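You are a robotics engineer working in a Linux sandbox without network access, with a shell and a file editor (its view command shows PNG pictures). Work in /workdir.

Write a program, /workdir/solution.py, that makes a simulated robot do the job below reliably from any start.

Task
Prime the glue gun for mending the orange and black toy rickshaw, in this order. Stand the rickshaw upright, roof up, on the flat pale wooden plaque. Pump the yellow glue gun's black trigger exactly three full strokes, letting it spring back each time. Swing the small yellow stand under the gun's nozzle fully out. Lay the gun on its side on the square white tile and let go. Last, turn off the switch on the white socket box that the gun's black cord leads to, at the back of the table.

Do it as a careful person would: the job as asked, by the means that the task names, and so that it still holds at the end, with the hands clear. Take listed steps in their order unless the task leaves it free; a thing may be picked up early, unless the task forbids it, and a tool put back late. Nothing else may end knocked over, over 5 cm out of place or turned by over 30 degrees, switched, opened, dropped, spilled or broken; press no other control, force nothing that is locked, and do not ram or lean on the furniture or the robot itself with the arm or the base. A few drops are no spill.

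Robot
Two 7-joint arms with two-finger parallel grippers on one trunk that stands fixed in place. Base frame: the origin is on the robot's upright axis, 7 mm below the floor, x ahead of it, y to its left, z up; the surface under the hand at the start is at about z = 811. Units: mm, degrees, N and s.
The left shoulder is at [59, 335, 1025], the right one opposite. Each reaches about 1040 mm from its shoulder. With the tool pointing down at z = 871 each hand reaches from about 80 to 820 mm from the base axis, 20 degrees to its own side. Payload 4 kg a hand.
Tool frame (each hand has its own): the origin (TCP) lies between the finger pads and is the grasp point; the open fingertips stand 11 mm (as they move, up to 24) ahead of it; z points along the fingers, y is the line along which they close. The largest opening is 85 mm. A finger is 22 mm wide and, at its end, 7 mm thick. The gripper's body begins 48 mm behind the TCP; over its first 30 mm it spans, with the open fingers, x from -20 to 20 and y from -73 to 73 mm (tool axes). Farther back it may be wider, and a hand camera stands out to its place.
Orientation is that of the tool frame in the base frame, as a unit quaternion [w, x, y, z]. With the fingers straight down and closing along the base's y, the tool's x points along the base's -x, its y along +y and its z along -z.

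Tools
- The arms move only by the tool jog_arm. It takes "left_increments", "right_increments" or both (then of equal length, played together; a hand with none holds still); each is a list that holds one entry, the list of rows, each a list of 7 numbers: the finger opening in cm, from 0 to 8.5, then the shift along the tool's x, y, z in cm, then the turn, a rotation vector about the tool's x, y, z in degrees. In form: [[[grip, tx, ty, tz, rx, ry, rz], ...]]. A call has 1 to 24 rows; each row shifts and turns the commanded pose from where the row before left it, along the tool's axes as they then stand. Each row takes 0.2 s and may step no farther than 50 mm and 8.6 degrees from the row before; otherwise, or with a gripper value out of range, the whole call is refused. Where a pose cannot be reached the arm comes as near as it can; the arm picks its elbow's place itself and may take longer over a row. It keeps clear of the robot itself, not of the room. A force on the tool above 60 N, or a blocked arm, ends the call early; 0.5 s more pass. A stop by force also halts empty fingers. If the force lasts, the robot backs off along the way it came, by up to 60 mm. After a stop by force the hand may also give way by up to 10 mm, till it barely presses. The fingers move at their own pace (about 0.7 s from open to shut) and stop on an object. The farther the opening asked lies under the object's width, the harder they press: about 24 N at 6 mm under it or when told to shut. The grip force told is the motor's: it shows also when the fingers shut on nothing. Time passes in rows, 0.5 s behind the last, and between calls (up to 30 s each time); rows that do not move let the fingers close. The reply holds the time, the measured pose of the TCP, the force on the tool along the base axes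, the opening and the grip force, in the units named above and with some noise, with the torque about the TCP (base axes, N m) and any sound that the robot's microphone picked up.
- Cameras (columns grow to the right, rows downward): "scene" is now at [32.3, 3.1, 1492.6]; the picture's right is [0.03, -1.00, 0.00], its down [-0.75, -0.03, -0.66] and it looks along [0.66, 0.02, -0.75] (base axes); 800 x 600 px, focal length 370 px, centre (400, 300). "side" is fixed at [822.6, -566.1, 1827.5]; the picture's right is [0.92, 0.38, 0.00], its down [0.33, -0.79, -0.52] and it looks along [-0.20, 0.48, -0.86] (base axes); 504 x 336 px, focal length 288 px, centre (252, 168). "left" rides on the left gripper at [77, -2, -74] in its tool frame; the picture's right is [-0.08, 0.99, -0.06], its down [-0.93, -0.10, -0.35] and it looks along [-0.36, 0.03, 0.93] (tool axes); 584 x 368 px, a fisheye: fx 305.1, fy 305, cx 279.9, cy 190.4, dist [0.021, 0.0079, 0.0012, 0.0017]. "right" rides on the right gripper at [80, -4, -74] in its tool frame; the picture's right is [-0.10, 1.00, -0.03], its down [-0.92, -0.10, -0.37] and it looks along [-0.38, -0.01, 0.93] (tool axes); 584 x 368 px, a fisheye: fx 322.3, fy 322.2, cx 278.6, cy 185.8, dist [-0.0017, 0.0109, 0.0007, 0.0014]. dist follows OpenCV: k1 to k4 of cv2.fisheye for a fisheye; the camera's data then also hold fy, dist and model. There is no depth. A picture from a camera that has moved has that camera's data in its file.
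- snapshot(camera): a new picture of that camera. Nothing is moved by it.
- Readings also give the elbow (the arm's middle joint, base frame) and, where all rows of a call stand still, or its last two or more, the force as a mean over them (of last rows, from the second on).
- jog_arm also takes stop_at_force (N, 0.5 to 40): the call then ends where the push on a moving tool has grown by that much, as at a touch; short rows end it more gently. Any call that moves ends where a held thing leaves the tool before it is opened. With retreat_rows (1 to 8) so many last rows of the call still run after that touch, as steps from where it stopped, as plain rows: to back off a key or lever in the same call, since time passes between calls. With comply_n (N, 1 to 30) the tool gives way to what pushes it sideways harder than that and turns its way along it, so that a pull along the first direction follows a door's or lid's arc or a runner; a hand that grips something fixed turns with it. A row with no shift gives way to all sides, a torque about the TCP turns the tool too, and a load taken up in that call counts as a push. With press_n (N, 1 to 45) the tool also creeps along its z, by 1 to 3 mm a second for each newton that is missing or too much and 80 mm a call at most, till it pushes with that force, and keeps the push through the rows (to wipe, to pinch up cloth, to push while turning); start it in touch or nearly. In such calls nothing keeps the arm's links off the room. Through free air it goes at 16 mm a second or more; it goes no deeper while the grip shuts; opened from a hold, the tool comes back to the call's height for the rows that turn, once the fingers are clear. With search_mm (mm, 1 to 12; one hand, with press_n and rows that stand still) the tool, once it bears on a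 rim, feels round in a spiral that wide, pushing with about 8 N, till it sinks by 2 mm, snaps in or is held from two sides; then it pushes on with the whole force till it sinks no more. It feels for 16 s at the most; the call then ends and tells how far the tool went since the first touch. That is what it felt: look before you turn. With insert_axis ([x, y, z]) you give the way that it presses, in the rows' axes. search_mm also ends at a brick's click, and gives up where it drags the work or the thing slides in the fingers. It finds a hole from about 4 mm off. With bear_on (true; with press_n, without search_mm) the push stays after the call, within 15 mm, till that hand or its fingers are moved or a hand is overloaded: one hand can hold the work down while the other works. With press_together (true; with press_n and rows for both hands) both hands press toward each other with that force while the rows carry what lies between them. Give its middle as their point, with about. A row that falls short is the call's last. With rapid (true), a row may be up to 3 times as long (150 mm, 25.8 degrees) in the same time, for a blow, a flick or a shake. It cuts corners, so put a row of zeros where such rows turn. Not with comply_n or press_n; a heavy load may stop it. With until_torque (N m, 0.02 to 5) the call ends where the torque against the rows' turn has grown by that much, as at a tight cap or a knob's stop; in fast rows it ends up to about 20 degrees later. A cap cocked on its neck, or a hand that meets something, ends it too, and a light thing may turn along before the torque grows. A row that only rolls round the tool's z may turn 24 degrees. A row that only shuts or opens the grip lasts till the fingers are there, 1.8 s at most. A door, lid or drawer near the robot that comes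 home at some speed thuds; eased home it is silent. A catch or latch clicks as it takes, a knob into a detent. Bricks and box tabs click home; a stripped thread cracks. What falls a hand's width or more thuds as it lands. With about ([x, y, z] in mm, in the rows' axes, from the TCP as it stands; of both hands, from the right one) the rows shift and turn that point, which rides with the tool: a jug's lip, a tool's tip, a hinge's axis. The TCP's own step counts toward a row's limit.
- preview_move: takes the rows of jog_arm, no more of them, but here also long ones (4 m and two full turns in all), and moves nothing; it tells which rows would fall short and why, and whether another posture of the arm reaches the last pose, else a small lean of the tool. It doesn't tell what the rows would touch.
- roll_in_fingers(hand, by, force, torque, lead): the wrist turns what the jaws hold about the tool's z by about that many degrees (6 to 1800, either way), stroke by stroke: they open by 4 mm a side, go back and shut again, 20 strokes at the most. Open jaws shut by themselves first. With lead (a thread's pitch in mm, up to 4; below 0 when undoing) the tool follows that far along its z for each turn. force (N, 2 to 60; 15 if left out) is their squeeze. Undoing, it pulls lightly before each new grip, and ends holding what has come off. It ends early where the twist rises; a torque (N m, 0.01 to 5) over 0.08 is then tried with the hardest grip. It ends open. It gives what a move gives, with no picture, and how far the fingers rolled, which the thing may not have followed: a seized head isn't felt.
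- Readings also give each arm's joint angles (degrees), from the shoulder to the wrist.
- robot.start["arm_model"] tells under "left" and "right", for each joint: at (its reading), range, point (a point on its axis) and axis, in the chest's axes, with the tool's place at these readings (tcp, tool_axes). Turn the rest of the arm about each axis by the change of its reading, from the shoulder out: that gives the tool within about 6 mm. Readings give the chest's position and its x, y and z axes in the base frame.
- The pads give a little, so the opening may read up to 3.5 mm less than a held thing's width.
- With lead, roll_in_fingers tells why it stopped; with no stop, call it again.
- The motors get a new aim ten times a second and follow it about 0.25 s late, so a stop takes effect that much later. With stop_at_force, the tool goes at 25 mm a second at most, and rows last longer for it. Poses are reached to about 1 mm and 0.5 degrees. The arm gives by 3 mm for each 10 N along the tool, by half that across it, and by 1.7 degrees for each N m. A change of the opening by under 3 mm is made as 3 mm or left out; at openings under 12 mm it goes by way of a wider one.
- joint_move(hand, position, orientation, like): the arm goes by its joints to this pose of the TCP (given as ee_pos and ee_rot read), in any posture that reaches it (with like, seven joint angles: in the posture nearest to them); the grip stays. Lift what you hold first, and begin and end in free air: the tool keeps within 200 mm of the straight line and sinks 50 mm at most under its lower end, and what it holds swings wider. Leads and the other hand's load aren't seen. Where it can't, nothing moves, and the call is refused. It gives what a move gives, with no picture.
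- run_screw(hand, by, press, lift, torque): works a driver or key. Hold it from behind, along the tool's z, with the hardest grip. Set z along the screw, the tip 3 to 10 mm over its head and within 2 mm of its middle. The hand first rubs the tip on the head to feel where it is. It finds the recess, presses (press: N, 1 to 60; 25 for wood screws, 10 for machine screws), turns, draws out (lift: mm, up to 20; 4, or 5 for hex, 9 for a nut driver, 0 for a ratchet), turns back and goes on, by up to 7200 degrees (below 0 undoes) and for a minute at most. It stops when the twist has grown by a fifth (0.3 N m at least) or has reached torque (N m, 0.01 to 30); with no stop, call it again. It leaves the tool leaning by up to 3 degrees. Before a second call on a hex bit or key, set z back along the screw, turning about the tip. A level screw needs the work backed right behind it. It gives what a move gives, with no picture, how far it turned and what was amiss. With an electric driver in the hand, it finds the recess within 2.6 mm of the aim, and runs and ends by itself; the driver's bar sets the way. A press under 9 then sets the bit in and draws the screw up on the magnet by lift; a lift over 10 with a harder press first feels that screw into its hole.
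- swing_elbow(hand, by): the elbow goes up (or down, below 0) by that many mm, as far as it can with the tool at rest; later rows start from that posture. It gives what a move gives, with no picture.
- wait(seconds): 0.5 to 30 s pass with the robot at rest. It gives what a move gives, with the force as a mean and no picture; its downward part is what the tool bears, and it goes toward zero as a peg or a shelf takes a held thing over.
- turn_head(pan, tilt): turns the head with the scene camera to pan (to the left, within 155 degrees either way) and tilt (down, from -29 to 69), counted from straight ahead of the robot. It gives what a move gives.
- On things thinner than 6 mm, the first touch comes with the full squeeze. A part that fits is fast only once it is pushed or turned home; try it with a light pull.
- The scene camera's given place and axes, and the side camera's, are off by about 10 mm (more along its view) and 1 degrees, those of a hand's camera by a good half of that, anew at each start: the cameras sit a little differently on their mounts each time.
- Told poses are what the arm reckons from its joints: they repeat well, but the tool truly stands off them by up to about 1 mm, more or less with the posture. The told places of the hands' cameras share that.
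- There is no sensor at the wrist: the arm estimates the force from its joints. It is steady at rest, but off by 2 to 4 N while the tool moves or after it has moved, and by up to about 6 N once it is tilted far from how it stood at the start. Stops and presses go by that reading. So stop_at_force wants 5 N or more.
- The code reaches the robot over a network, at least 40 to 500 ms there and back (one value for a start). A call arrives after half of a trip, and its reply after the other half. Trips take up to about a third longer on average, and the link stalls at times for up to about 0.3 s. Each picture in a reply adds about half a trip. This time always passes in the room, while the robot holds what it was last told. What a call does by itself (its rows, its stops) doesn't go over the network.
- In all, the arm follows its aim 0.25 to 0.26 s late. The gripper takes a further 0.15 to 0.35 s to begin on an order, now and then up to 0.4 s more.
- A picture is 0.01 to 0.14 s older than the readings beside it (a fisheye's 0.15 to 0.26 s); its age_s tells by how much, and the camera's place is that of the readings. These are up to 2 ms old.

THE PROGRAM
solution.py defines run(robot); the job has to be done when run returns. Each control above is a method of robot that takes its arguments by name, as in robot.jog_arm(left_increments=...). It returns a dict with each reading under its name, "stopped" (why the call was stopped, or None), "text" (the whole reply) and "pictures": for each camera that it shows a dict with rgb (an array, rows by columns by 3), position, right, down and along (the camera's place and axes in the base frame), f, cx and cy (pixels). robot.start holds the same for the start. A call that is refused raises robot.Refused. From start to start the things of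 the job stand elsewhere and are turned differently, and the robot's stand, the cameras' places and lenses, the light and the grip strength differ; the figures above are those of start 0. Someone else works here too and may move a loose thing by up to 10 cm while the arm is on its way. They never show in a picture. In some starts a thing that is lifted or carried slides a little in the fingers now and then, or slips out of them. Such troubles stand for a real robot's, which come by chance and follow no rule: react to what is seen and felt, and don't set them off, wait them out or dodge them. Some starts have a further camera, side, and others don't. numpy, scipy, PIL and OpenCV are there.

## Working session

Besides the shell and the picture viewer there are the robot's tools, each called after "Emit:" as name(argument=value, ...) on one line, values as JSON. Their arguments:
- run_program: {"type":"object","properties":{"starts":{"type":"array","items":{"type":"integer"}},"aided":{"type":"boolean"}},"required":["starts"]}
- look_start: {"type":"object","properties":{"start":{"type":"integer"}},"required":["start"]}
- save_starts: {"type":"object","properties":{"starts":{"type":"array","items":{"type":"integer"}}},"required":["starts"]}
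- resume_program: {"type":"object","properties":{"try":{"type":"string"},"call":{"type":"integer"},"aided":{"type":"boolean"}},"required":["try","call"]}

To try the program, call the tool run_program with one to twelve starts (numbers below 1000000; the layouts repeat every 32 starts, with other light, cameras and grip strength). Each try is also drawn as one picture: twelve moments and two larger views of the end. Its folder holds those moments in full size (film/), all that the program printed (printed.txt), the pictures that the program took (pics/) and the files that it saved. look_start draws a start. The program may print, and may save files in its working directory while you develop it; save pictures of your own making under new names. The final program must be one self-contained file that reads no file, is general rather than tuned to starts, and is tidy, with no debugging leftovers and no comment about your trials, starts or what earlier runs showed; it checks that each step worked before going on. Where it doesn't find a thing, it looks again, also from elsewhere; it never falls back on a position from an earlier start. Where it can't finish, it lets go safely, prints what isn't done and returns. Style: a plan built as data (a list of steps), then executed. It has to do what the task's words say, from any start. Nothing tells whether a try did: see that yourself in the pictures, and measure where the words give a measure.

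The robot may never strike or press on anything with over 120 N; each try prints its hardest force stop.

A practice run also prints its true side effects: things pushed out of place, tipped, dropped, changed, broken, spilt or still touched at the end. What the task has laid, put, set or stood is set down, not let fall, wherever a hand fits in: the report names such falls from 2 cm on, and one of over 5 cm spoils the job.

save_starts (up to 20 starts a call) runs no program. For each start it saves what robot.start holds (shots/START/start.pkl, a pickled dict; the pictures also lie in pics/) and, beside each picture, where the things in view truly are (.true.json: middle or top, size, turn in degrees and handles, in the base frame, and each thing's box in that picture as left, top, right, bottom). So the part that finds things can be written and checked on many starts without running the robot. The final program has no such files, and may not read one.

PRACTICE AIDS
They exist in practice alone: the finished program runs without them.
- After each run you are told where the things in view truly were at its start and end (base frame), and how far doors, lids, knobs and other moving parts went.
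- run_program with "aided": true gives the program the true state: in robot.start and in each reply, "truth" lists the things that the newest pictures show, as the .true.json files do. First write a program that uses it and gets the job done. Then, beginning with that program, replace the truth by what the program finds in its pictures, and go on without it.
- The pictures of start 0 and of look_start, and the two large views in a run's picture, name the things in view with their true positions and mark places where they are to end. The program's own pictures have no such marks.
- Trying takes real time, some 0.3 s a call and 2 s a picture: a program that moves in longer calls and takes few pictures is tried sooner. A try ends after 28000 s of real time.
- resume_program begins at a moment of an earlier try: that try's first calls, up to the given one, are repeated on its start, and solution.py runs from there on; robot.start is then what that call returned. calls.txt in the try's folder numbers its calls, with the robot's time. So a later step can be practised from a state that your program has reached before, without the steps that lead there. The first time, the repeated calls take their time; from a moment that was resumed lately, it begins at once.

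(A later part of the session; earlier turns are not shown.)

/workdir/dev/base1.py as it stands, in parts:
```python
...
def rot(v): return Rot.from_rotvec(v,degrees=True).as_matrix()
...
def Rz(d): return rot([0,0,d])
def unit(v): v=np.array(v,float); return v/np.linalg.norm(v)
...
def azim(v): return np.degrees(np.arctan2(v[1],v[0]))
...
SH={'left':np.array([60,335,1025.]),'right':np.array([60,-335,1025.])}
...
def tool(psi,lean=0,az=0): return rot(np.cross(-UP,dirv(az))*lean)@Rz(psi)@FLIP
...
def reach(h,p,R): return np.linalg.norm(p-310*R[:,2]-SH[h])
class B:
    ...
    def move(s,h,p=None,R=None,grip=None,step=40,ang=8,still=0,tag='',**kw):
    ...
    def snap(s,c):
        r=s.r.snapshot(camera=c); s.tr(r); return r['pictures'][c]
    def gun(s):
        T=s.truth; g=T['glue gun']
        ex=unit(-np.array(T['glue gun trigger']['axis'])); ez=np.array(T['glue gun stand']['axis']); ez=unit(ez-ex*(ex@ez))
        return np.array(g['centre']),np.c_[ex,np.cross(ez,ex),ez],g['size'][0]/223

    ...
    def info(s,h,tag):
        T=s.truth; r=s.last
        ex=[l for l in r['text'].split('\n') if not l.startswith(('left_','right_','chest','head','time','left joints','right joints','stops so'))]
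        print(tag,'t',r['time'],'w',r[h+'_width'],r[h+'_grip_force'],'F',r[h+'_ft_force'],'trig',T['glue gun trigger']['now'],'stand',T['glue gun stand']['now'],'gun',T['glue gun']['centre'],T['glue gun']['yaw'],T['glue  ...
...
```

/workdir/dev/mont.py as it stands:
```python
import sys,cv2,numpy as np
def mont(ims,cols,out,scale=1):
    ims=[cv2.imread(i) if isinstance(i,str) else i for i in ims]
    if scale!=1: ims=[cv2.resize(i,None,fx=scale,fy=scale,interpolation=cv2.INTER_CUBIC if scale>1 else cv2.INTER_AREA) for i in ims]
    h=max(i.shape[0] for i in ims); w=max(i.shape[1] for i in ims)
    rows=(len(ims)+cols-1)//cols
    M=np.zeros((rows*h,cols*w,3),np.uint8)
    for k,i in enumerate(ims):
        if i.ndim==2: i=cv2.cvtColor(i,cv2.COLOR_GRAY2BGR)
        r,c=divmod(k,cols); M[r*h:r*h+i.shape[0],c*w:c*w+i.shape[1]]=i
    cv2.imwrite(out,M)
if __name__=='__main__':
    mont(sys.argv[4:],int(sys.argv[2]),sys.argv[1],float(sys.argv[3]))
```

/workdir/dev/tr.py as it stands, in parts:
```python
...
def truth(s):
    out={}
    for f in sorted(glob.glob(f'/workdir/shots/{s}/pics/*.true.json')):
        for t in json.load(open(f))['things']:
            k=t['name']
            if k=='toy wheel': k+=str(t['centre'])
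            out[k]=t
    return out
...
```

```bash
cd /workdir; ls runs; for d in runs/005*; do echo $d; sed 's/\.0\([],]\)/\1/g' $d/printed.txt | cut -c1-150; done | head -80
```

```text
003_start0
004_start0
005_start0
005_start1
005_start12
005_start32
005_start4
005_start7
runs/005_start0
k 1.0 [0, 15]
down t 14.6 w 85.2 0.0 F [0.2, 1, 1.5] trig -0.0 stand 0.0 gun [620, 55, 834] 14.0 7 
near t 15.9 w 77.5 0.1 F [0.5, 0.2, 2] trig -0.0 stand 0.0 gun [621, 55, 834] 13.0 7 
  step 72.9 t 17.3 w 77.2 0.4 F [0, 0.9, 2] trig -0.0 stand 0.0 gun [620, 54, 834] 13.0 7 
  step 68.8 t 18.7 w 70.0 17.2 F [0.9, -0.1, 3.1] trig 5.8 stand 0.0 gun [621, 55, 834] 13.0 7 
  step 64.6 t 20.6 w 65.6 16.2 F [-0.1, 0.8, 1.9] trig 10.0 stand 0.0 gun [621, 54, 834] 13.0 7 ['heard: click']
  step 60.5 t 22.1 w 67.7 19.2 F [0.4, 1.2, 0.1] trig 8.1 stand 0.0 gun [617, 53, 836] 12.0 7 
hard t 23.0 w 63.2 19.3 F [0.2, 1.2, 2] trig 12.3 stand 0.0 gun [620, 54, 835] 12.0 7 ['heard: click']
  wait t 24.7 w 60.8 23.4 F [0.2, 0.5, 1.2] trig 14.8 stand 0.0 gun [621, 54, 835] 12.0 7 
  wait t 26.5 w 60.8 22.2 F [0.3, 0.4, 1.4] trig 14.8 stand 0.0 gun [621, 54, 835] 12.0 7 
open t 28.0 w 77.5 0.0 F [-1.6, 0, 3] trig -0.0 stand 0.0 gun [621, 54, 833] 12.0 6 
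ramp t 29.6 w 68.0 21.5 F [1.2, 0.9, -1.4] trig 7.6 stand 0.0 gun [618, 53, 834] 11.0 6 
hard t 30.5 w 64.0 21.0 F [0.7, 0.3, -1.7] trig 11.5 stand 0.0 gun [620, 53, 833] 11.0 6 ['heard: click']
  wait t 32.2 w 60.8 19.8 F [0.2, 0.7, 0.2] trig 14.8 stand 0.0 gun [621, 53, 833] 11.0 6 
  wait t 33.9 w 60.8 19.8 F [0.2, 1.1, -0.1] trig 14.8 stand 0.0 gun [621, 53, 833] 11.0 6 
open t 35.4 w 77.2 0.6 F [-1.1, -1, 0.1] trig -0.0 stand 0.0 gun [621, 55, 833] 12.0 6 
ramp t 36.8 w 68.8 15.6 F [0.1, -1.5, 1] trig 7.1 stand 0.0 gun [618, 53, 833] 12.0 5 
hard t 37.9 w 64.8 17.7 F [0.7, -2.3, 0.9] trig 11.0 stand 0.0 gun [620, 53, 833] 12.0 6 ['heard: click']
  wait t 39.6 w 60.8 23.5 F [0.1, -0.6, 1.4] trig 14.8 stand 0.0 gun [622, 54, 833] 11.0 5 
  wait t 41.3 w 60.8 23.5 F [0.4, -1, 1.5] trig 14.8 stand 0.0 gun [622, 54, 833] 11.0 5 
open t 42.9 w 77.5 0.2 F [-1.5, 0.6, 0.6] trig -0.0 stand 0.0 gun [621, 55, 832] 11.0 5 
 right [ 952.  -398.3  916.4] err [-1.1  0.6  0.8] 0.2 F [0, 0.4, 1.9] w 0.0 17.8 t 48.6 reach 707 [-5, 66, 3, 33, -9, 42, 16] 
STOP stopped in row 24 (right hand): the force on the tool changed by as much as was asked; the commanded pose now lies on the row's line, as far alon
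 right [ 952.  -398.3  893.4] err [ 0.8 -0.8  3.8] 0.3 F [-0.1, 2.5, 3.5] w 0.0 17.3 t 54.6 reach 704 [-5, 67, 3, 33, -9, 40, 16] ["stopped in row 24 
9.9 dz [ 0.76632469 -0.76870542  0.78751571]
 right [ 950.8 -399.3  894.2] err [-0.1  0.2  3.4] 0.4 F [1.8, 2.5, 5.6] w 0.0 17.5 t 55.9 reach 703 [-5, 67, 2, 34, -9, 40, 17] 
9.7
 right [ 948.7 -399.3  894.6] err [1.2 0.2 2.7] 0.6 F [3.5, 2.8, 6.7] w 0.0 17.7 t 57.2 reach 701 [-5, 66, 2, 36, -9, 38, 17] 
9.5
 right [ 947.9 -399.3  894.3] err [1.1 0.1 3.3] 0.4 F [4.6, 2.6, 9.3] w 0.0 17.3 t 58.5 reach 700 [-5, 66, 2, 36, -9, 38, 17] 
9.2
 right [ 947.  -399.4  894.6] err [1.4 0.4 2.9] 0.3 F [6.2, 2.7, 10.4] w 0.0 17.5 t 59.8 reach 699 [-5, 66, 2, 36, -9, 38, 17] 
8.9
runs/005_start1
k 0.9910313901345291 [0, 15]
down t 13.7 w 85.2 0.0 F [1.1, 0.4, -1] trig -0.0 stand 0.0 gun [609, 9, 814] 4.0 7 
near t 14.9 w 76.4 0.0 F [1.2, -0.1, -0.7] trig -0.0 stand 0.0 gun [611, 8, 814] 3.0 7 
  step 72.2 t 16.2 w 74.8 12.2 F [1, 0.1, -0.2] trig 1.3 stand 0.0 gun [610, 9, 814] 3.0 7 
  step 68.1 t 17.6 w 70.8 20.7 F [1.2, -0.1, 0.1] trig 5.3 stand 0.0 gun [610, 9, 814] 3.0 7 
  step 64.0 t 19.0 w 67.6 26.2 F [0.2, 0.2, -2.1] trig 8.4 stand 0.0 gun [610, 8, 814] 3.0 7 
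  step 60.0 t 20.4 w 64.0 29.6 F [1.4, -0.3, -3] trig 12.3 stand 0.0 gun [610, 8, 814] 3.0 7 ['heard: click']
hard t 21.6 w 61.6 75.3 F [1.1, 0.8, -2.3] trig 14.7 stand 0.0 gun [611, 8, 814] 3.0 7 
  wait t 23.3 w 61.6 74.8 F [1.5, 0.5, -2.7] trig 14.7 stand 0.0 gun [611, 8, 814] 3.0 7 
  wait t 24.9 w 61.6 74.9 F [1.8, 0.8, -2.7] trig 14.7 stand 0.0 gun [611, 8, 814] 3.0 7 
open t 26.9 w 77.2 0.1 F [0.7, 1, -0.9] trig -0.0 stand 0.0 gun [611, 9, 814] 3.0 7 
ramp t 28.5 w 66.0 50.9 F [0.4, 0.6, -2.6] trig 9.7 stand 0.0 gun [608, 9, 814] 3.0 6 ['heard: click']
hard t 29.8 w 60.8 74.9 F [1, 0.6, -0.8] trig 14.7 stand 0.0 gun [611, 9, 814] 3.0 7 
  wait t 31.5 w 60.8 75.0 F [0.9, 0.4, -0.4] trig 14.7 stand 0.0 gun [611, 9, 814] 3.0 7 
  wait t 33.1 w 60.8 75.4 F [1.3, 0.9, 1.3] trig 14.7 stand 0.0 gun [611, 9, 813] 3.0 6 
open t 34.5 w 77.2 0.6 F [0, 0.1, 0.7] trig -0.0 stand 0.0 gun [611, 9, 813] 2.0 6 
ramp t 35.9 w 66.4 37.0 F [0.2, 0.5, -0.4] trig 9.5 stand 0.0 gun [608, 8, 813] 2.0 6 ['heard: click']
hard t 37.4 w 61.2 74.9 F [0.3, -0.3, 2.3] trig 14.7 stand 0.0 gun [611, 8, 813] 2.0 6 
  wait t 39.0 w 61.2 75.6 F [1, -0.3, 3.9] trig 14.7 stand 0.0 gun [611, 8, 813] 2.0 6 
  wait t 40.7 w 61.2 75.1 F [0.3, -0.1, 3.9] trig 14.7 stand 0.0 gun [611, 8, 812] 2.0 6 
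open t 42.2 w 76.4 0.4 F [-0.9, -1, 0.2] trig -0.0 stand 0.0 gun [611, 8, 812] 1.0 6 
 right [ 853.1 -494.8  896.4] err [ 0.4 -1.3  0.4] 0.4 F [1, -1.2, 0.7] w 0.0 57.5 t 48.1 reach 625 [-24, 55, -19, 64, 10, 24, 7] 
 right [ 853.1 -494.8  873.4] err [ 0.2 -0.2  2.4] 0.4 F [0.6, -1.1, 2.7] w 0.0 57.7 t 54.4 reach 621 [-24, 56, -19, 65, 10, 22, 7] 
9.9 dz [ 0.16155459 -0.2007196  -0.57569035]
 right [ 851.3 -494.9  872.8] err [2.  0.1 2.9] 0.4 F [3.1, -1.5, 5.5] w 0.0 57.5 t 55.7 reach 619 [-24, 56, -19, 65, 10, 22, 7] 
9.7
 right [ 851.3 -494.7  872.7] err [ 1.8 -0.1  2.9] 0.7 F [5.6, -1.6, 7.1] w 0.0 58.1 t 57.0 reach 619 [-24, 56, -19, 65, 10, 21, 7] 
9.6
 right [ 851.1 -494.7  872.6] err [ 1.8 -0.1  3.1] 0.3 F [9, -1.1, 8.8] w 0.0 58.3 t 58.2 reach 619 [-24, 56, -19, 65, 10, 22, 7] 
9.5
 right [ 850.9 -494.7  872.7] err [ 1.2 -0.   3.2] 0.2 F [10.9, -0.9, 11.3] w 0.0 57.7 t 59.4 reach 619 [-24, 56, -19, 65, 10, 22, 7] 
9.3
runs/005_start12
k 0.9461883408071748 [0, 14]
down t 14.1 w 85.2 0.0 F [-1.8, -0.2, 1.5] trig -0.0 stand 0.0 gun [690, 52, 790] 7.0 7 
near t 15.2 w 73.2 0.1 F [-2.1, -0.5, 1.2] trig -0.0 stand 0.0 gun [692, 52, 790] 7.0 7 
  step 69.0 t 16.6 w 69.2 9.5 F [-3.2, -0.7, 1.3] trig 3.0 stand 0.0 gun [692, 53, 789] 8.0 7 
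  step 65.1 t 18.0 w 66.8 17.2 F [-2.2, -1.3, 0.6] trig 5.3 stand 0.0 gun [690, 52, 789] 8.0 7 
  step 61.1 t 19.6 w 64.0 16.3 F [-2.4, -1.5, -1.2] trig 8.4 stand 0.0 gun [690, 53, 789] 8.0 6 ['heard: click']
  step 57.2 t 21.0 w 59.5 16.6 F [-2.2, -1.7, -0.2] trig 12.6 stand 0.0 gun [690, 53, 789] 8.0 7 
hard t 22.1 w 58.0 50.4 F [-2.7, -1.6, -0.1] trig 14.0 stand 0.0 gun [691, 53, 789] 8.0 6 
  wait t 23.8 w 58.0 51.1 F [-1.1, -1.7, -1] trig 14.0 stand 0.0 gun [691, 53, 789] 8.0 6 
  wait t 25.5 w 58.0 50.3 F [-1.6, -1.3, -0.3] trig 14.0 stand 0.0 gun [691, 53, 789] 8.0 6 
open t 26.9 w 72.8 0.1 F [-3.1, -1.8, -1.6] trig -0.0 stand 0.0 gun [692, 52, 789] 8.0 6 
ramp t 28.5 w 62.8 35.8 F [-1.5, -0.7, -0.9] trig 9.7 stand 0.0 gun [689, 52, 788] 8.0 6 ['heard: click']
```

```bash
cd /workdir && cat >> dev/base1.py <<'E'
import builtins
def print(*a):
    with open('log.txt','a') as f: builtins.print(*a,file=f)
E
cat dev/base1.py > solution.py; cat >> solution.py <<'E'
def run(robot):
    b=B(robot)
    c,G,k=b.gun(); tile=b.truth['ceramic tile']; tz=tile['foot_top_z'][0]; yaw=azim(G[:,0])
    b.move('right',[450,-350,1050],tool(0,10,0),tag=None,grip=0)
    R=G@Rz(-90+15.7)@FLIP
    h=np.array([-62,6,0])*k
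    p=c+G@(h+[0,0,12])
    b.move('left',p+[0,0,150],R,tag=None,grip=60); b.snap('scene')
    b.move('left',p-R[:,2]*40,R,tag=None)
    b.move('left',p,R,stop_at_force=8,tag=None); b.info('left','down')
    b.move('left',grip=20,tag=None); b.move('left',tag=None,still=2); b.info('left','grip')
    b.move('left',p+[0,0,25],R,tag=None,step=8,still=3); b.info('left','lift')
    H=R.T@G; hp=R.T@(c-p)
    def carry(cc,GG,**kw):
        RR=GG@H.T; return b.move('left',cc-RR@hp,RR,tag=None,**kw)
    com=np.array([-19,-37,0])*k
    w=c+Rz(yaw)@[-90,0,25]
    carry(w,G,step=20); b.info('left','back')
    w=c+Rz(yaw)@[-150,-20,0]; w[2]=tz+16*k+25; G2=Rz(yaw-90)
    carry(w-G2@com,G2,step=20,ang=5,still=3); b.snap('left'); b.snap('scene'); b.info('left','turned')
    c,G,k=b.gun(); print(G.round(2)); piv=c+G@[60*k,-39*k,0]
    def pose(a,up=0):
        R=G@rot([0,20,0])@Rz(a)@FLIP
        return piv+G@(Rz(a)@[21*k+11,-11,-8+up])-R[:,2]*24,R
    p,R=pose(35,100); b.move('right',p,R); b.snap('right')
    p,R=pose(35,30); b.move('right',p,R,tag=None); 
    p,R=pose(35); b.move('right',p,R,stop_at_force=6,still=3); b.snap('right'); b.snap('left')
    for a in (50,65,80,95,110,120,130,137,144):
        p,R=pose(a); b.move('right',p,R,ang=3,still=3,tag=None)
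        if a in(80,130,144): b.snap('right')
        b.info('right','a %d err %s'%(a,(b.pose('right')[0]-p).round(0)))
    b.snap('left')
    p,R=pose(115); b.move('right',p,R,tag=None)
    p,R=pose(115,100); b.move('right',p,R,tag=None); b.snap('right'); b.info('right','away')
    sw=b.truth['socket switch']; s=np.array(sw['centre']); S=Rz(azim(sw['axis'])-90)
    R=tool(azim(S[:,0]),40,0)
    b.move('right',s+[-170,0,200],R,tag=None); b.snap('scene')
    c,G,k=b.gun(); p,Q=b.pose('left'); H=Q.T@G; hp=Q.T@(c-p)
    w=np.array(tile['centre']); w[2]=tz+16*k+25
    carry(w-G2@com,G2,step=20,still=3); b.info('left','over')
    w[2]=tz+16*k+2
    carry(w-G2@com,G2,step=2,stop_at_force=5); b.info('left','set')
    b.move('left',grip=55,tag=None);  b.move('left',b.pose('left')[0]+[0,0,150],tag=None); b.snap('left'); b.info('left','left')
    tip=s+S@[-14*k,0,7*k]-R@[-11,0,24]
    b.move('right',tip+[0,0,20],R,tag=None); b.snap('right')
    b.move('right',tip+[0,0,0],R,stop_at_force=5,step=3,tag=None)
    for z in (6,9,12,15):
        if b.truth['socket switch']['now']<0: break
        r=b.move('right',tip+S@[-.5*z,0,-z],R,stop_at_force=40,step=2,still=2,tag=None); b.info('right','sw %d %s %s'%(z,b.truth['socket switch']['now'],(b.pose('right')[0]-tip).round(1)))
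    b.move('right',tip+[-40,0,80],R,tag=None); b.snap('right')
E
```

```text
(no output)
```

Emit:
run_program(starts=[0,1,7], aided=true)

```text
start 0: the program ran to its end; ended at 83 s after 48 calls; force stops 0; side effects: none; picture: runs/006_start0/film.png
truly, at the start (base frame, mm): toy rickshaw middle [487.0, 342.0, 843.0], turned -59.0 degrees; wooden plaque middle [352.0, 324.0, 817.0], turned 94.0 degrees; glue gun trigger middle [606.0, 36.0, 833.0], slid to -0.0 (shut 0.0, open 15.0); glue gun stand middle [689.0, 42.0, 843.0], turned to 0.0 degrees (shut 0.0, open 80.0); glue gun middle [620.0, 55.0, 834.0], turned 14.0 degrees; ceramic tile middle [315.0, -137.0, 815.0], turned -40.0 degrees; socket switch middle [973.0, -398.0, 864.0], turned to 10.0 degrees (shut -10.0, open 10.0); rear axle middle [583.0, -174.0, 824.0], turned to 0.0 degrees (shut 0.0, open 360.0); toy truck middle [595.0, -209.0, 838.0], turned -72.0 degrees; toy wheel middle [448.0, 360.0, 820.0], turned -70.0 degrees; front axle middle [606.0, -242.0, 824.0], turned to 0.0 degrees (shut 0.0, open 360.0); glue gun cord middle [621.0, -250.0, 818.0]; red paint jar middle [684.0, 137.0, 831.0], turned -112.0 degrees; yellow paint jar middle [679.0, 104.0, 831.0], turned -144.0 degrees; toy wheel middle [670.0, 249.0, 814.0], turned -84.0 degrees; toy wheel middle [681.0, 268.0, 814.0], turned -59.0 degrees
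truly, at the end (base frame, mm): toy rickshaw middle [487.0, 342.0, 843.0], turned -59.0 degrees; wooden plaque middle [352.0, 324.0, 817.0], turned 94.0 degrees; glue gun trigger middle [338.0, -131.0, 832.0], slid to -0.0 (shut 0.0, open 15.0); glue gun stand middle [339.0, -202.0, 832.0], turned to 80.0 degrees (shut 0.0, open 80.0); glue gun middle [357.0, -145.0, 830.0], turned -75.0 degrees; ceramic tile middle [310.0, -143.0, 815.0], turned -45.0 degrees; socket switch middle [971.0, -398.0, 864.0], turned to -10.0 degrees (shut -10.0, open 10.0); glue gun plug middle [955.0, -317.0, 862.0], turned -84.0 degrees; bead jar middle [1093.0, -434.0, 853.0], turned -106.0 degrees; bead bowl middle [890.0, -186.0, 833.0], turned -84.0 degrees; craft stick middle [1029.0, -232.0, 812.0], turned -69.0 degrees; clay pot middle [637.0, -352.0, 847.0], turned -84.0 degrees; rear axle middle [583.0, -174.0, 824.0], turned to 0.0 degrees (shut 0.0, open 360.0); toy truck middle [595.0, -209.0, 838.0], turned -72.0 degrees; spray bottle middle [1097.0, -663.0, 1017.0], turned -84.0 degrees; spray bottle trigger middle [1093.0, -624.0, 1113.0], turned to -0.0 degrees (shut 0.0, open 20.0)
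truly, parts that move: glue gun trigger slides from 0 (shut) to 15 (open) mm: -0 at the start, -0 to -0 on the way, -0 at the end; glue gun stand turns from 0 (shut) to 80 (open) degrees: 0 at the start, 0 to 80 on the way, 80 at the end; socket switch turns from -10 (shut) to 10 (open) degrees: 10 at the start, -10 to 10 on the way, -10 at the end; rear axle turns from 0 (shut) to 360 (open) degrees: 0 at the start, 0 to 0 on the way, 0 at the end; front axle turns from 0 (shut) to 360 (open) degrees: 0 at the start, 0 to 0 on the way, 0 at the end; spray bottle trigger turns from 0 (shut) to 20 (open) degrees: -0 at the start, -0 to -0 on the way, -0 at the end

start 1: the program ran to its end; ended at 84 s after 50 calls; force stops 0; side effects: none; picture: runs/006_start1/film.png
truly, at the start (base frame, mm): toy rickshaw middle [497.0, 202.0, 822.0], turned -17.0 degrees; wooden plaque middle [254.0, 268.0, 797.0], turned -2.0 degrees; glue gun trigger middle [592.0, -7.0, 812.0], slid to -0.0 (shut 0.0, open 15.0); glue gun stand middle [674.0, -15.0, 822.0], turned to 0.0 degrees (shut 0.0, open 80.0); glue gun middle [609.0, 9.0, 814.0], turned 4.0 degrees; ceramic tile middle [274.0, 74.0, 794.0], turned 96.0 degrees; socket switch middle [874.0, -495.0, 844.0], turned to 10.0 degrees (shut -10.0, open 10.0); toy wheel middle [456.0, 188.0, 800.0], turned -26.0 degrees; toy wheel middle [692.0, 190.0, 794.0], turned -94.0 degrees; toy wheel middle [706.0, 206.0, 794.0], turned -69.0 degrees; red paint jar middle [686.0, 78.0, 811.0], turned -122.0 degrees; toy wheel middle [716.0, 188.0, 794.0], turned -45.0 degrees; toy truck middle [538.0, -245.0, 817.0], turned -82.0 degrees; yellow paint jar middle [675.0, 46.0, 811.0], turned -154.0 degrees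; rear axle middle [533.0, -208.0, 803.0], turned to 0.0 degrees (shut 0.0, open 360.0); orange paint jar middle [721.0, 81.0, 811.0], turned -129.0 degrees
truly, at the end (base frame, mm): toy rickshaw middle [497.0, 202.0, 822.0], turned -17.0 degrees; wooden plaque middle [254.0, 268.0, 797.0], turned -2.0 degrees; glue gun trigger middle [297.0, 75.0, 812.0], slid to -0.0 (shut 0.0, open 15.0); glue gun stand middle [284.0, 5.0, 812.0], turned to 80.0 degrees (shut 0.0, open 80.0); glue gun middle [313.0, 57.0, 812.0], turned -86.0 degrees; ceramic tile middle [274.0, 74.0, 794.0], turned 96.0 degrees; socket switch middle [873.0, -495.0, 844.0], turned to -10.0 degrees (shut -10.0, open 10.0); glue gun plug middle [872.0, -412.0, 841.0], turned -94.0 degrees; bead jar middle [991.0, -548.0, 833.0], turned -76.0 degrees; toy wheel middle [456.0, 188.0, 800.0], turned -26.0 degrees; bead bowl middle [830.0, -273.0, 812.0], turned -94.0 degrees; clay pot middle [555.0, -391.0, 827.0], turned -94.0 degrees; spray bottle trigger middle [952.0, -737.0, 1090.0], turned to -0.0 degrees (shut 0.0, open 20.0); craft stick middle [965.0, -280.0, 792.0], turned -97.0 degrees; spray bottle middle [950.0, -775.0, 995.0], turned -94.0 degrees; snapped craft stick middle [988.0, -282.0, 792.0], turned -96.0 degrees
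truly, parts that move: glue gun trigger slides from 0 (shut) to 15 (open) mm: -0 at the start, -0 to -0 on the way, -0 at the end; glue gun stand turns from 0 (shut) to 80 (open) degrees: 0 at the start, 0 to 80 on the way, 80 at the end; socket switch turns from -10 (shut) to 10 (open) degrees: 10 at the start, -10 to 10 on the way, -10 at the end; rear axle turns from 0 (shut) to 360 (open) degrees: 0 at the start, 0 to 0 on the way, 0 at the end; front axle turns from 0 (shut) to 360 (open) degrees: 0 at the start, 0 to 0 on the way, 0 at the end; spray bottle trigger turns from 0 (shut) to 20 (open) degrees: -0 at the start, -0 to -0 on the way, -0 at the end

start 7: the program ran to its end; ended at 87 s after 50 calls; force stops 0; side effects: none; picture: runs/006_start7/film.png
truly, at the start (base frame, mm): toy rickshaw middle [577.0, 361.0, 754.0], turned -70.0 degrees; wooden plaque middle [344.0, 249.0, 730.0], turned 32.0 degrees; glue gun trigger middle [598.0, -5.0, 744.0], slid to -0.0 (shut 0.0, open 13.0); glue gun stand middle [673.0, -12.0, 753.0], turned to 0.0 degrees (shut 0.0, open 80.0); glue gun middle [614.0, 10.0, 746.0], turned 3.0 degrees; ceramic tile middle [309.0, -8.0, 728.0], turned 79.0 degrees; socket switch middle [854.0, -449.0, 773.0], turned to 10.0 degrees (shut -10.0, open 10.0); toy truck middle [549.0, -221.0, 749.0], turned -82.0 degrees; rear axle middle [544.0, -187.0, 736.0], turned to 0.0 degrees (shut 0.0, open 360.0); toy wheel middle [545.0, 383.0, 733.0], turned -76.0 degrees; front axle middle [554.0, -251.0, 736.0], turned to 0.0 degrees (shut 0.0, open 360.0); glue gun cord middle [541.0, -251.0, 731.0]; clay pot middle [564.0, -354.0, 758.0], turned -94.0 degrees; toy wheel middle [690.0, 174.0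, 728.0], turned -94.0 degrees; toy wheel middle [703.0, 189.0, 728.0], turned -69.0 degrees; toy wheel middle [712.0, 172.0, 728.0], turned -44.0 degrees
truly, at the end (base frame, mm): toy rickshaw middle [577.0, 361.0, 754.0], turned -70.0 degrees; wooden plaque middle [344.0, 249.0, 730.0], turned 32.0 degrees; glue gun trigger middle [329.0, -8.0, 747.0], slid to -0.0 (shut 0.0, open 13.0); glue gun stand middle [317.0, -71.0, 746.0], turned to 80.0 degrees (shut 0.0, open 80.0); glue gun middle [344.0, -24.0, 747.0], turned -86.0 degrees; ceramic tile middle [309.0, -8.0, 728.0], turned 79.0 degrees; socket switch middle [853.0, -449.0, 773.0], turned to -10.0 degrees (shut -10.0, open 10.0); glue gun plug middle [852.0, -374.0, 770.0], turned -94.0 degrees; bead jar middle [925.0, -500.0, 763.0], turned -76.0 degrees; bead bowl middle [815.0, -247.0, 744.0], turned -94.0 degrees; snapped craft stick middle [953.0, -296.0, 726.0], turned -95.0 degrees; spray bottle trigger middle [924.0, -669.0, 997.0], turned to -0.0 degrees (shut 0.0, open 20.0); craft stick middle [929.0, -260.0, 726.0], turned -92.0 degrees; clay pot middle [564.0, -354.0, 758.0], turned -94.0 degrees; spray bottle middle [922.0, -704.0, 911.0], turned -94.0 degrees; craft stick middle [980.0, -289.0, 726.0], turned -90.0 degrees
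truly, parts that move: glue gun trigger slides from 0 (shut) to 13 (open) mm: -0 at the start, -0 to -0 on the way, -0 at the end; glue gun stand turns from 0 (shut) to 80 (open) degrees: 0 at the start, 0 to 80 on the way, 80 at the end; socket switch turns from -10 (shut) to 10 (open) degrees: 10 at the start, -10 to 10 on the way, -10 at the end; rear axle turns from 0 (shut) to 360 (open) degrees: 0 at the start, 0 to 0 on the way, 0 at the end; front axle turns from 0 (shut) to 360 (open) degrees: 0 at the start, 0 to 0 on the way, 0 at the end; spray bottle trigger turns from 0 (shut) to 20 (open) degrees: -0 at the start, -0 to -0 on the way, -0 at the end
```

```bash
cd /workdir; for d in runs/006*; do echo $d; sed 's/\.0\([], ]\)/\1/g; s/trig -0 //' $d/log.txt | cut -c1-170; done | head -90
```

```text
runs/006_start0
down t 13.4 w 60.4 0 F [0.6, -0.1, 2.8] stand 0 gun [620, 55, 834] 14 7 
grip t 16.2 w 38.4 23.8 F [1.1, 0.2, 2.5] stand 0 gun [620, 55, 834] 14 7 
lift t 18.4 w 38.4 23.7 F [1.6, 0.1, -2.6] stand 0 gun [621, 55, 860] 14 7 
back t 20.1 w 38.4 23.8 F [1.8, -0.2, -1.3] stand 0 gun [532, 34, 861] 14 7 
turned t 25.4 w 38.4 23.9 F [0.7, -0.5, -1.6] stand 0 gun [521, -12, 853] -76 1 
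[[ 0.24  0.97 -0.01]
 [-0.97  0.24  0.01]
 [ 0.01  0.01  1.  ]]
 right [ 515.3 -116.   968.3] err [ 0.9  0.4 -0.5] 0.6 F [-0.2, -2.3, 0.3] w 0 19.1 t 28.5 reach 546 [15, 30, 2, 85, -22, 67, -45] 
 right [ 516.3 -116.8  868.3] err [0.  0.3 0.9] 0.4 F [-0.9, 0, 0.8] w 0 19.5 t 32.4 reach 512 [13, 37, 0, 93, -25, 53, -38] 
a 50 err [ 1.  0. -0.] t 35.3 w 0 19.2 F [-0.2, -0.1, -1.5] stand 0 gun [521, -12, 853] -76 1 
a 65 err [ 0. -1.  0.] t 37.8 w 0 19.8 F [-0.5, -3, -0.9] stand 0.6 gun [521, -11, 853] -76 1 
a 80 err [-1.  1.  0.] t 40.3 w 0 19.2 F [-0.2, -1.2, -0.1] stand 22.5 gun [520, -11, 853] -76 1 
a 95 err [ 0. -0.  0.] t 43.1 w 0 19.2 F [0.4, -2.2, -0.4] stand 34.8 gun [520, -11, 853] -76 1 
a 110 err [-0. -0. -0.] t 45.4 w 0 19.8 F [0.9, -1.1, -0.1] stand 52.4 gun [520, -11, 853] -76 1 
a 120 err [0. 0. 0.] t 47.6 w 0 19.6 F [0.4, -1.2, -0.3] stand 65.2 gun [520, -11, 853] -76 1 
a 130 err [-0. -0.  0.] t 49.7 w 0 19.2 F [0, 0.3, 0.1] stand 80 gun [520, -11, 853] -76 1 ['heard: click']
a 137 err [ 1. -0.  0.] t 52 w 0 19.4 F [1.4, -3, 0] stand 80 gun [520, -11, 853] -76 1 
a 144 err [ 1. -1.  0.] t 53.9 w 0 19.7 F [3.4, -3.1, -0.4] stand 80 gun [518, -11, 852] -77 1 
away t 57.4 w 0 19.5 F [0, -0.2, 0] stand 80 gun [521, -11, 853] -76 0 
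over t 65.2 w 38.4 24.2 F [-0.5, -1, -1.4] stand 80 gun [355, -146, 852] -76 0 
STOP stopped in row 12 (left hand): the force on the tool changed by as much as was asked; the commanded pose now lies on the row's line, as far along as the tool got
set t 68.2 w 38.4 23.7 F [0.3, -0.5, 0] stand 80 gun [355, -147, 835] -76 0 ["stopped in row 12 (left hand): the force on the tool changed by as much as was asked; the co
left t 71.8 w 55.5 0.1 F [3, -0.4, 0] stand 80 gun [357, -145, 830] -75 5 
sw 6 9.4 [-0.5  0.9  0.8] t 79.1 w 0 19.3 F [2.7, 0.8, 8.9] stand 80 gun [357, -145, 830] -75 5 
sw 9 -10 [-4.8  0.3 -4.7] t 81.4 w 0 19.4 F [2.7, 2.7, 11.7] stand 80 gun [357, -145, 830] -75 5 ['heard: click']
runs/006_start1
down t 12.8 w 60.4 0 F [1.7, 0.5, -1.1] stand 0 gun [609, 9, 814] 4 7 
grip t 15.7 w 37.6 75.7 F [1.3, 1, -0.1] stand 0 gun [610, 9, 814] 3 7 
lift t 17.7 w 37.6 75.9 F [0.6, -1.1, -1.6] stand 0 gun [610, 8, 838] 4 7 
back t 19.4 w 37.6 75.5 F [1.6, 0, -2.2] stand 0 gun [520, 4, 840] 4 7 
turned t 24.6 w 37.6 75.5 F [0.8, 0.5, -2.5] stand 0 gun [497, -38, 832] -86 1 
[[ 0.06  1.   -0.01]
 [-1.    0.06 -0.  ]
 [-0.    0.01  1.  ]]
 right [ 472.5 -139.7  946.3] err [0.6 0.8 0.1] 0.3 F [-1.5, 0.5, -0.3] w 0 54 t 27.7 reach 476 [-7, 26, -26, 100, -10, 52, -62] 
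 right [ 473.5 -139.6  846.3] err [ 0.3 -0.3  0.9] 0.3 F [-0.1, -0.3, 0.7] w 0 53.8 t 31.4 reach 441 [-6, 35, -26, 107, -8, 36, -59] 
a 50 err [ 0.  1. -0.] t 34.3 w 0 54.4 F [-0.6, 0.9, -0.2] stand 0 gun [497, -38, 831] -86 1 
a 65 err [ 0. -1.  0.] t 36.7 w 0 53.3 F [-1.9, -3.3, -0.5] stand 0.4 gun [497, -37, 831] -86 1 
a 80 err [0. 1. 0.] t 39.1 w 0 53.9 F [0.7, -0.1, 0.2] stand 25 gun [497, -38, 831] -86 1 
a 95 err [-0. -0.  0.] t 41.8 w 0 53.5 F [-0.5, -0.4, 0.7] stand 36.6 gun [496, -38, 831] -87 1 
a 110 err [-0. -0.  0.] t 44.2 w 0 53.3 F [-0.6, -0.9, 0.4] stand 53.8 gun [496, -38, 831] -86 1 
a 120 err [ 0.  1. -0.] t 46.3 w 0 53.3 F [-0.1, -0.8, -0.2] stand 66.1 gun [497, -38, 831] -86 1 
a 130 err [ 0. -0.  0.] t 48.3 w 0 53.7 F [-0.1, 0.9, 0.1] stand 80 gun [497, -38, 831] -86 1 ['heard: click']
a 137 err [ 1. -1. -0.] t 50.4 w 0 54.1 F [1, -3, 0.9] stand 80 gun [496, -37, 831] -87 1 
a 144 err [ 1. -1. -0.] t 52.2 w 0 53.6 F [3.1, -3.8, 0.1] stand 80 gun [494, -36, 830] -87 1 
away t 55.4 w 0 53.4 F [-0.3, 0.8, -0.5] stand 80 gun [497, -38, 831] -86 0 
over t 62.3 w 37.6 75.3 F [2, 0.6, -2.9] stand 80 gun [311, 57, 831] -86 0 
STOP stopped in row 12 (left hand): the force on the tool changed by as much as was asked; the commanded pose now lies on the row's line, as far along as the tool got
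set t 65.3 w 37.6 75.9 F [1.8, -0.1, -3] stand 80 gun [312, 57, 814] -86 0 ["stopped in row 12 (left hand): the force on the tool changed by as much as was asked; the com
left t 68 w 55.6 0.1 F [1.2, -0.2, -0.5] stand 80 gun [313, 57, 812] -86 3 
sw 6 9.8 [-0.7 -0.  -0.6] t 74.3 w 0 53.7 F [3, -0.2, 5.1] stand 80 gun [313, 57, 812] -86 3 
sw 9 9.4 [-1.  -0.2 -0.8] t 76.4 w 0 54.2 F [8.2, -1, 11.6] stand 80 gun [313, 57, 812] -86 3 
sw 12 8.9 [-1.6 -0.  -1. ] t 78.8 w 0 65.6 F [12.8, -2.4, 18.5] stand 80 gun [313, 57, 812] -86 3 
STOP stopped in row 10 (right hand): the arm was blocked (hand on something outside); the commanded pose is now the measured one
sw 15 -10 [-6.3  0.4 -6.7] t 82 w 0 53.5 F [-0.1, 0.7, 2.5] stand 80 gun [313, 57, 812] -86 3 ['heard: click', 'stopped in row 10 (right hand): the arm was blocked (hand 
runs/006_start7
down t 13 w 60.5 0.1 F [2, 0.8, 0.1] stand 0 gun [614, 10, 746] 3 7 
grip t 16 w 34.6 80.5 F [1.9, -1.4, -0.2] stand 0 gun [614, 9, 746] 3 7 
lift t 18 w 34.6 80.2 F [1.7, -0.7, -4.5] stand 0 gun [615, 10, 770] 4 7 
back t 19.7 w 34.6 80.2 F [3.6, -1.1, -1.1] stand 0 gun [525, 6, 771] 4 7 
turned t 25 w 34.6 80.7 F [1.6, -0.3, -3.1] stand 0 gun [500, -36, 763] -86 0 
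[[ 0.06  1.    0.  ]
 [-1.    0.06  0.  ]
 [-0.   -0.    1.  ]]
 right [ 478.6 -130.6  877.6] err [ 0.6 -0.5 -1.2] 0.4 F [0.4, -2, 3.9] w 0 62.6 t 28.3 reach 459 [-1, 32, -19, 104, -14, 43, -56] 
 right [ 478.6 -130.6  777.6] err [-0.   0.3  0. ] 0.4 F [-2.2, -1.4, 2.5] w 0 62.2 t 32 reach 438 [-1, 43, -19, 108, -15, 27, -51] 
a 50 err [ 1. -1.  0.] t 34.9 w 0 62 F [1.2, -0.3, 3] stand 0 gun [500, -36, 763] -86 0 
a 65 err [-1. -1. -0.] t 37.4 w 0 62.4 F [-2.2, -4.8, 2.1] stand 0.1 gun [500, -35, 763] -86 0 
a 80 err [ 0. -3. -0.] t 39.6 w 0 61.9 F [-1.9, -8.4, -0.2] stand 1 gun [502, -31, 762] -86 1 
a 95 err [1. 4. 1.] t 42.3 w 0 62.3 F [0.4, -4.2, 1.7] stand 43.6 gun [499, -35, 763] -86 0 
a 110 err [-0.  0.  0.] t 44.6 w 0 61.5 F [0.7, -1.9, 1.8] stand 52.7 gun [499, -36, 763] -87 0 
a 120 err [ 0. -0.  0.] t 46.7 w 0 61.6 F [0.9, -2.1, 2.6] stand 62.7 gun [500, -35, 763] -86 0 
a 130 err [-1.  0. -0.] t 48.7 w 0 62.1 F [2.1, -0.3, 0.6] stand 80 gun [500, -36, 763] -86 0 ['heard: click']
a 137 err [ 0. -0.  0.] t 50.8 w 0 62.2 F [2.2, -4.6, 0.9] stand 80 gun [499, -35, 763] -87 0 
a 144 err [ 2. -2.  0.] t 52.7 w 0 62.3 F [2.8, -6.1, 3.1] stand 80 gun [498, -35, 762] -87 0 
away t 56.2 w 0 61.9 F [0.1, -1.9, 0] stand 80 gun [500, -36, 763] -86 0 
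over t 63.1 w 34.6 80.5 F [1.2, 0.8, -2.7] stand 80 gun [343, -22, 764] -87 1 
STOP stopped in row 11 (left hand): the force on the tool changed by as much as was asked; the commanded pose now lies on the row's line, as far along as the tool got
set t 66.1 w 34.6 80.6 F [1.3, 0.5, -1] stand 80 gun [344, -23, 748] -87 1 ["stopped in row 11 (left hand): the force on the tool changed by as much as was asked; the com
left t 68.8 w 55 0 F [3.7, 0.2, -1.5] stand 80 gun [344, -24, 747] -86 1 
sw 6 9.7 [-0.3 -0.3 -1. ] t 77.1 w 0 62.2 F [3.3, -0.1, 5.2] stand 80 gun [344, -24, 747] -86 1 
sw 9 9.4 [-0.6 -0.4 -1.1] t 79.2 w 0 71 F [5.2, -1.1, 12.1] stand 80 gun [344, -24, 747] -86 1 
sw 12 8.9 [-0.8 -0.4 -1.3] t 81.6 w 0 70.7 F [10, -2.2, 18.2] stand 80 gun [344, -24, 747] -86 1 
STOP stopped in row 10 (right hand): the arm was blocked (hand on something outside); the commanded pose is now the measured one
sw 15 -10 [-5.8  0.3 -6.2] t 84.8 w 0 61.6 F [-1.6, -1.2, 3.9] stand 80 gun [344, -24, 747] -86 1 ['heard: click', 'stopped in row 10 (right hand): the arm was blocked (h
```

```bash
cd /workdir/runs/006_start0/pics; ls *.png | tr '\n' ' '; R=($(ls *_right.png)); L=($(ls *_left.png)); ls ../film; python3 - <<E
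import sys; sys.path.insert(0,'/workdir/dev')
from mont import mont
import cv2,glob
f=sorted(glob.glob('../film/*'))
sc=sorted(glob.glob('*_scene.png'))
e=cv2.imread(f[11]); print(e.shape)
mont(['${R[1]}','${R[2]}','${R[4]}','${R[6]}','${L[2]}','${L[4]}',cv2.imread(sc[-1])[150:518,150:734],e[e.shape[0]//4:,e.shape[1]//5:][:368,:584],'${R[-1]}'],3,'/tmp/m.png')
E
```

```text
000_left.png 000_right.png 000_scene.png 000_side.png 004_scene.png 015_left.png 016_scene.png 018_right.png 022_right.png 023_left.png 028_right.png 035_right.png 038_right.png 039_left.png 043_right.png 046_scene.png 052_left.png 055_right.png 061_right.png 00_0s.png
01_10s.png
02_15s.png
03_25s.png
04_26s.png
05_38s.png
06_43s.png
07_56s.png
08_61s.png
09_68s.png
10_75s.png
11_83s.png
(400, 640, 3)
```

View /tmp/m.png

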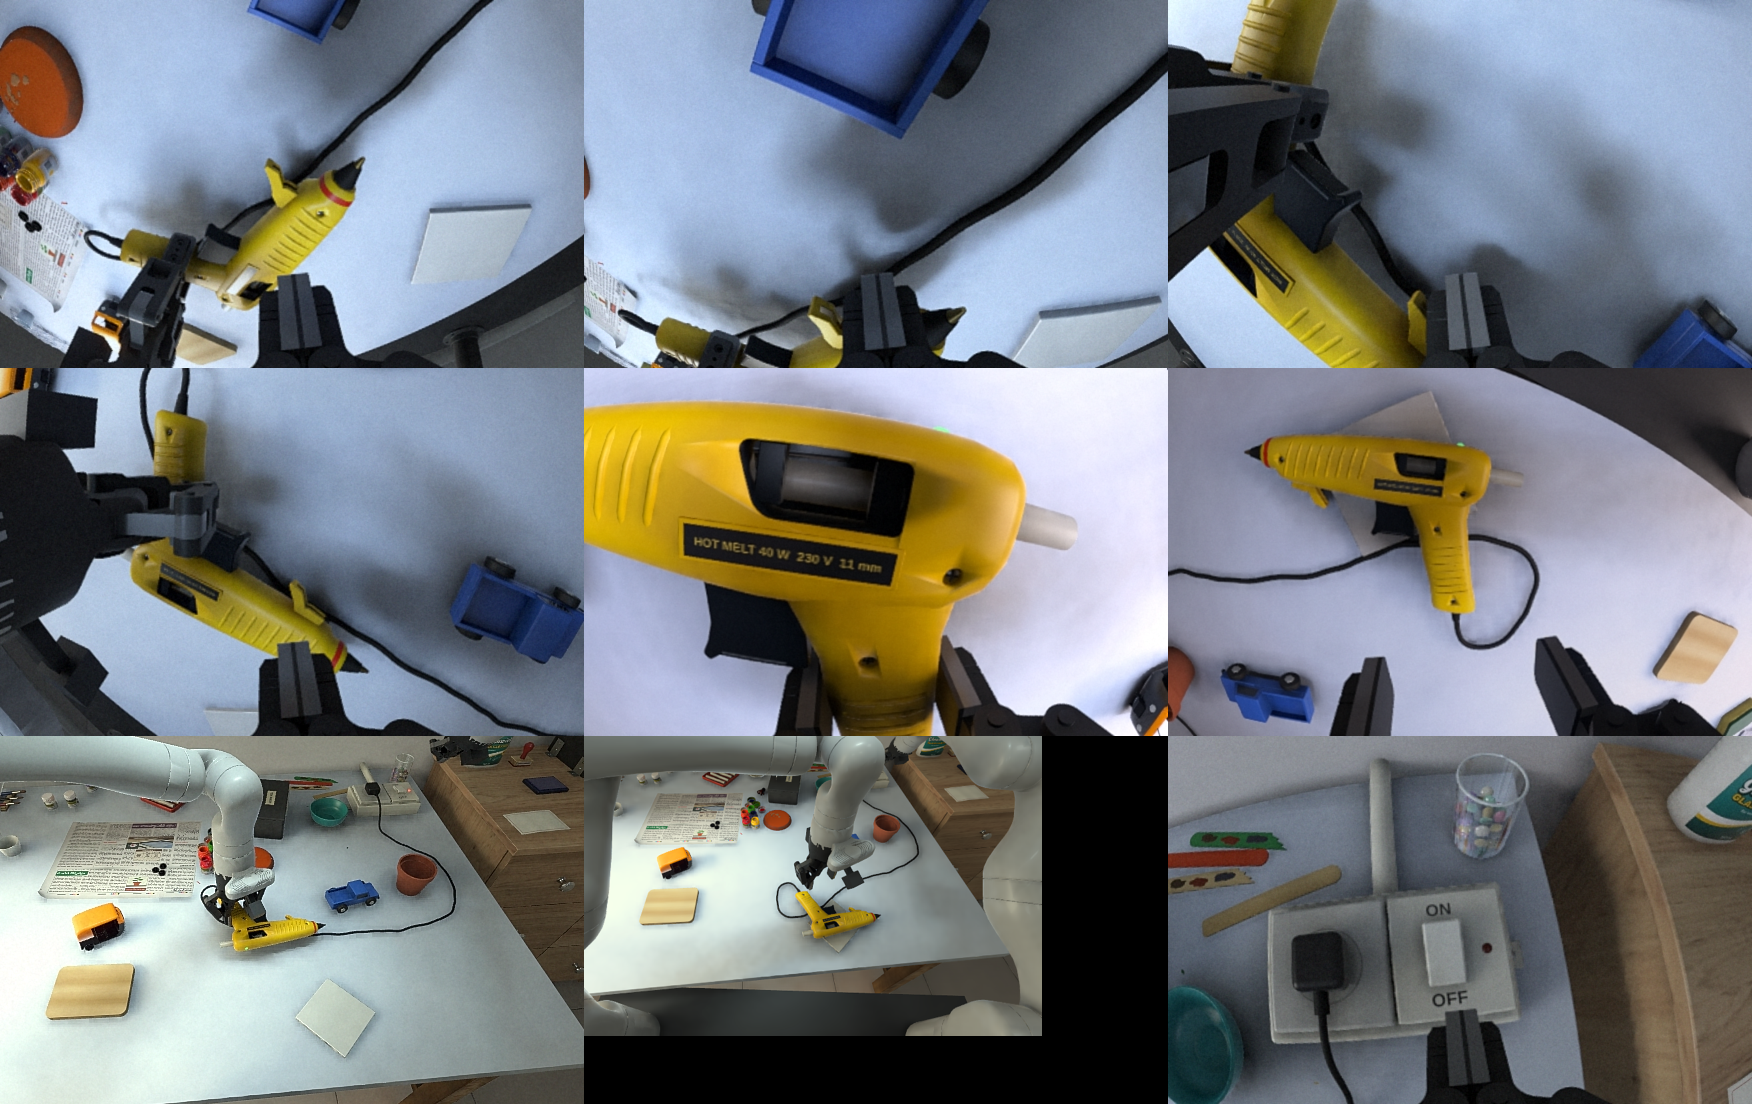

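```bash
cd /workdir; python3 dev/mont.py /tmp/m.png 2 1 $(ls runs/006_start1/pics/*_left.png | tail -1) $(ls runs/006_start7/pics/*_left.png | tail -1)
cat dev/base1.py > solution.py; cat >> solution.py <<'E'
def run(robot):
    b=B(robot); shots=[]
    def shot(c,tag):
        pic=b.snap(c); shots.append(dict(pic,cam=c,tag=tag,hand=b.pose(c) if c in SH else None,width=b.last.get(c+'_width')))
    for c,pic in robot.start['pictures'].items(): shots.append(dict(pic,cam=c,tag='start',hand=b.pose(c) if c in SH else None,width=b.last.get(c+'_width')))
    def view(h,target,dist,turn,lean,side=0):
        az=azim(target-SH[h]); 
        for extra in range(0,50,3):
            R=tool(az+turn,lean+extra,az+side*lean/(lean+extra+1e-6))
            p=target-R@(np.array([78,-3,-74])+dist*unit([-0.27,0,0.96]))
            if reach(h,p,R)<690: break
        b.move(h,p,R,still=1); shot(h,'view')
    b.move('left',[330,560,1120],tool(-30,10,30)); b.move('right',[330,-520,1120],tool(30,10,-30))
    b.last=robot.turn_head(pan=5,tilt=50); shot('scene','clear')
    c,G,k=b.gun(); Y=Rz(azim(G[:,0]))
    view('left',c+Y@[-250,330,0],330,0,15)
    view('left',c+Y@[0,130,0],330,-75,15)
    view('left',c+Y@[0,130,0],300,0,35)
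    view('left',c+Y@[0,130,0],330,75,15)
    view('left',c+Y@[0,60,0],230,0,10)
    view('left',np.array(b.truth['toy rickshaw']['centre']),220,0,20)
    b.move('left',[330,560,1120],tool(-30,10,30))
    view('right',c+Y@[-300,-20,0],330,0,15)
    view('right',c+Y@[0,50,0],330,75,15)
    view('right',c+Y@[0,50,0],300,0,35)
    view('right',c+Y@[0,50,0],330,-75,15)
    view('right',c+Y@[0,0,0],230,0,10)
    s=np.array(b.truth['socket switch']['centre'])
    view('right',s+[0,30,0],300,0,40)
    view('right',s+[0,30,0],190,0,40)
    pickle.dump(dict(shots=shots,truth=b.truth),open('shots.pkl','wb'))
E
```

```text
(no output)
```

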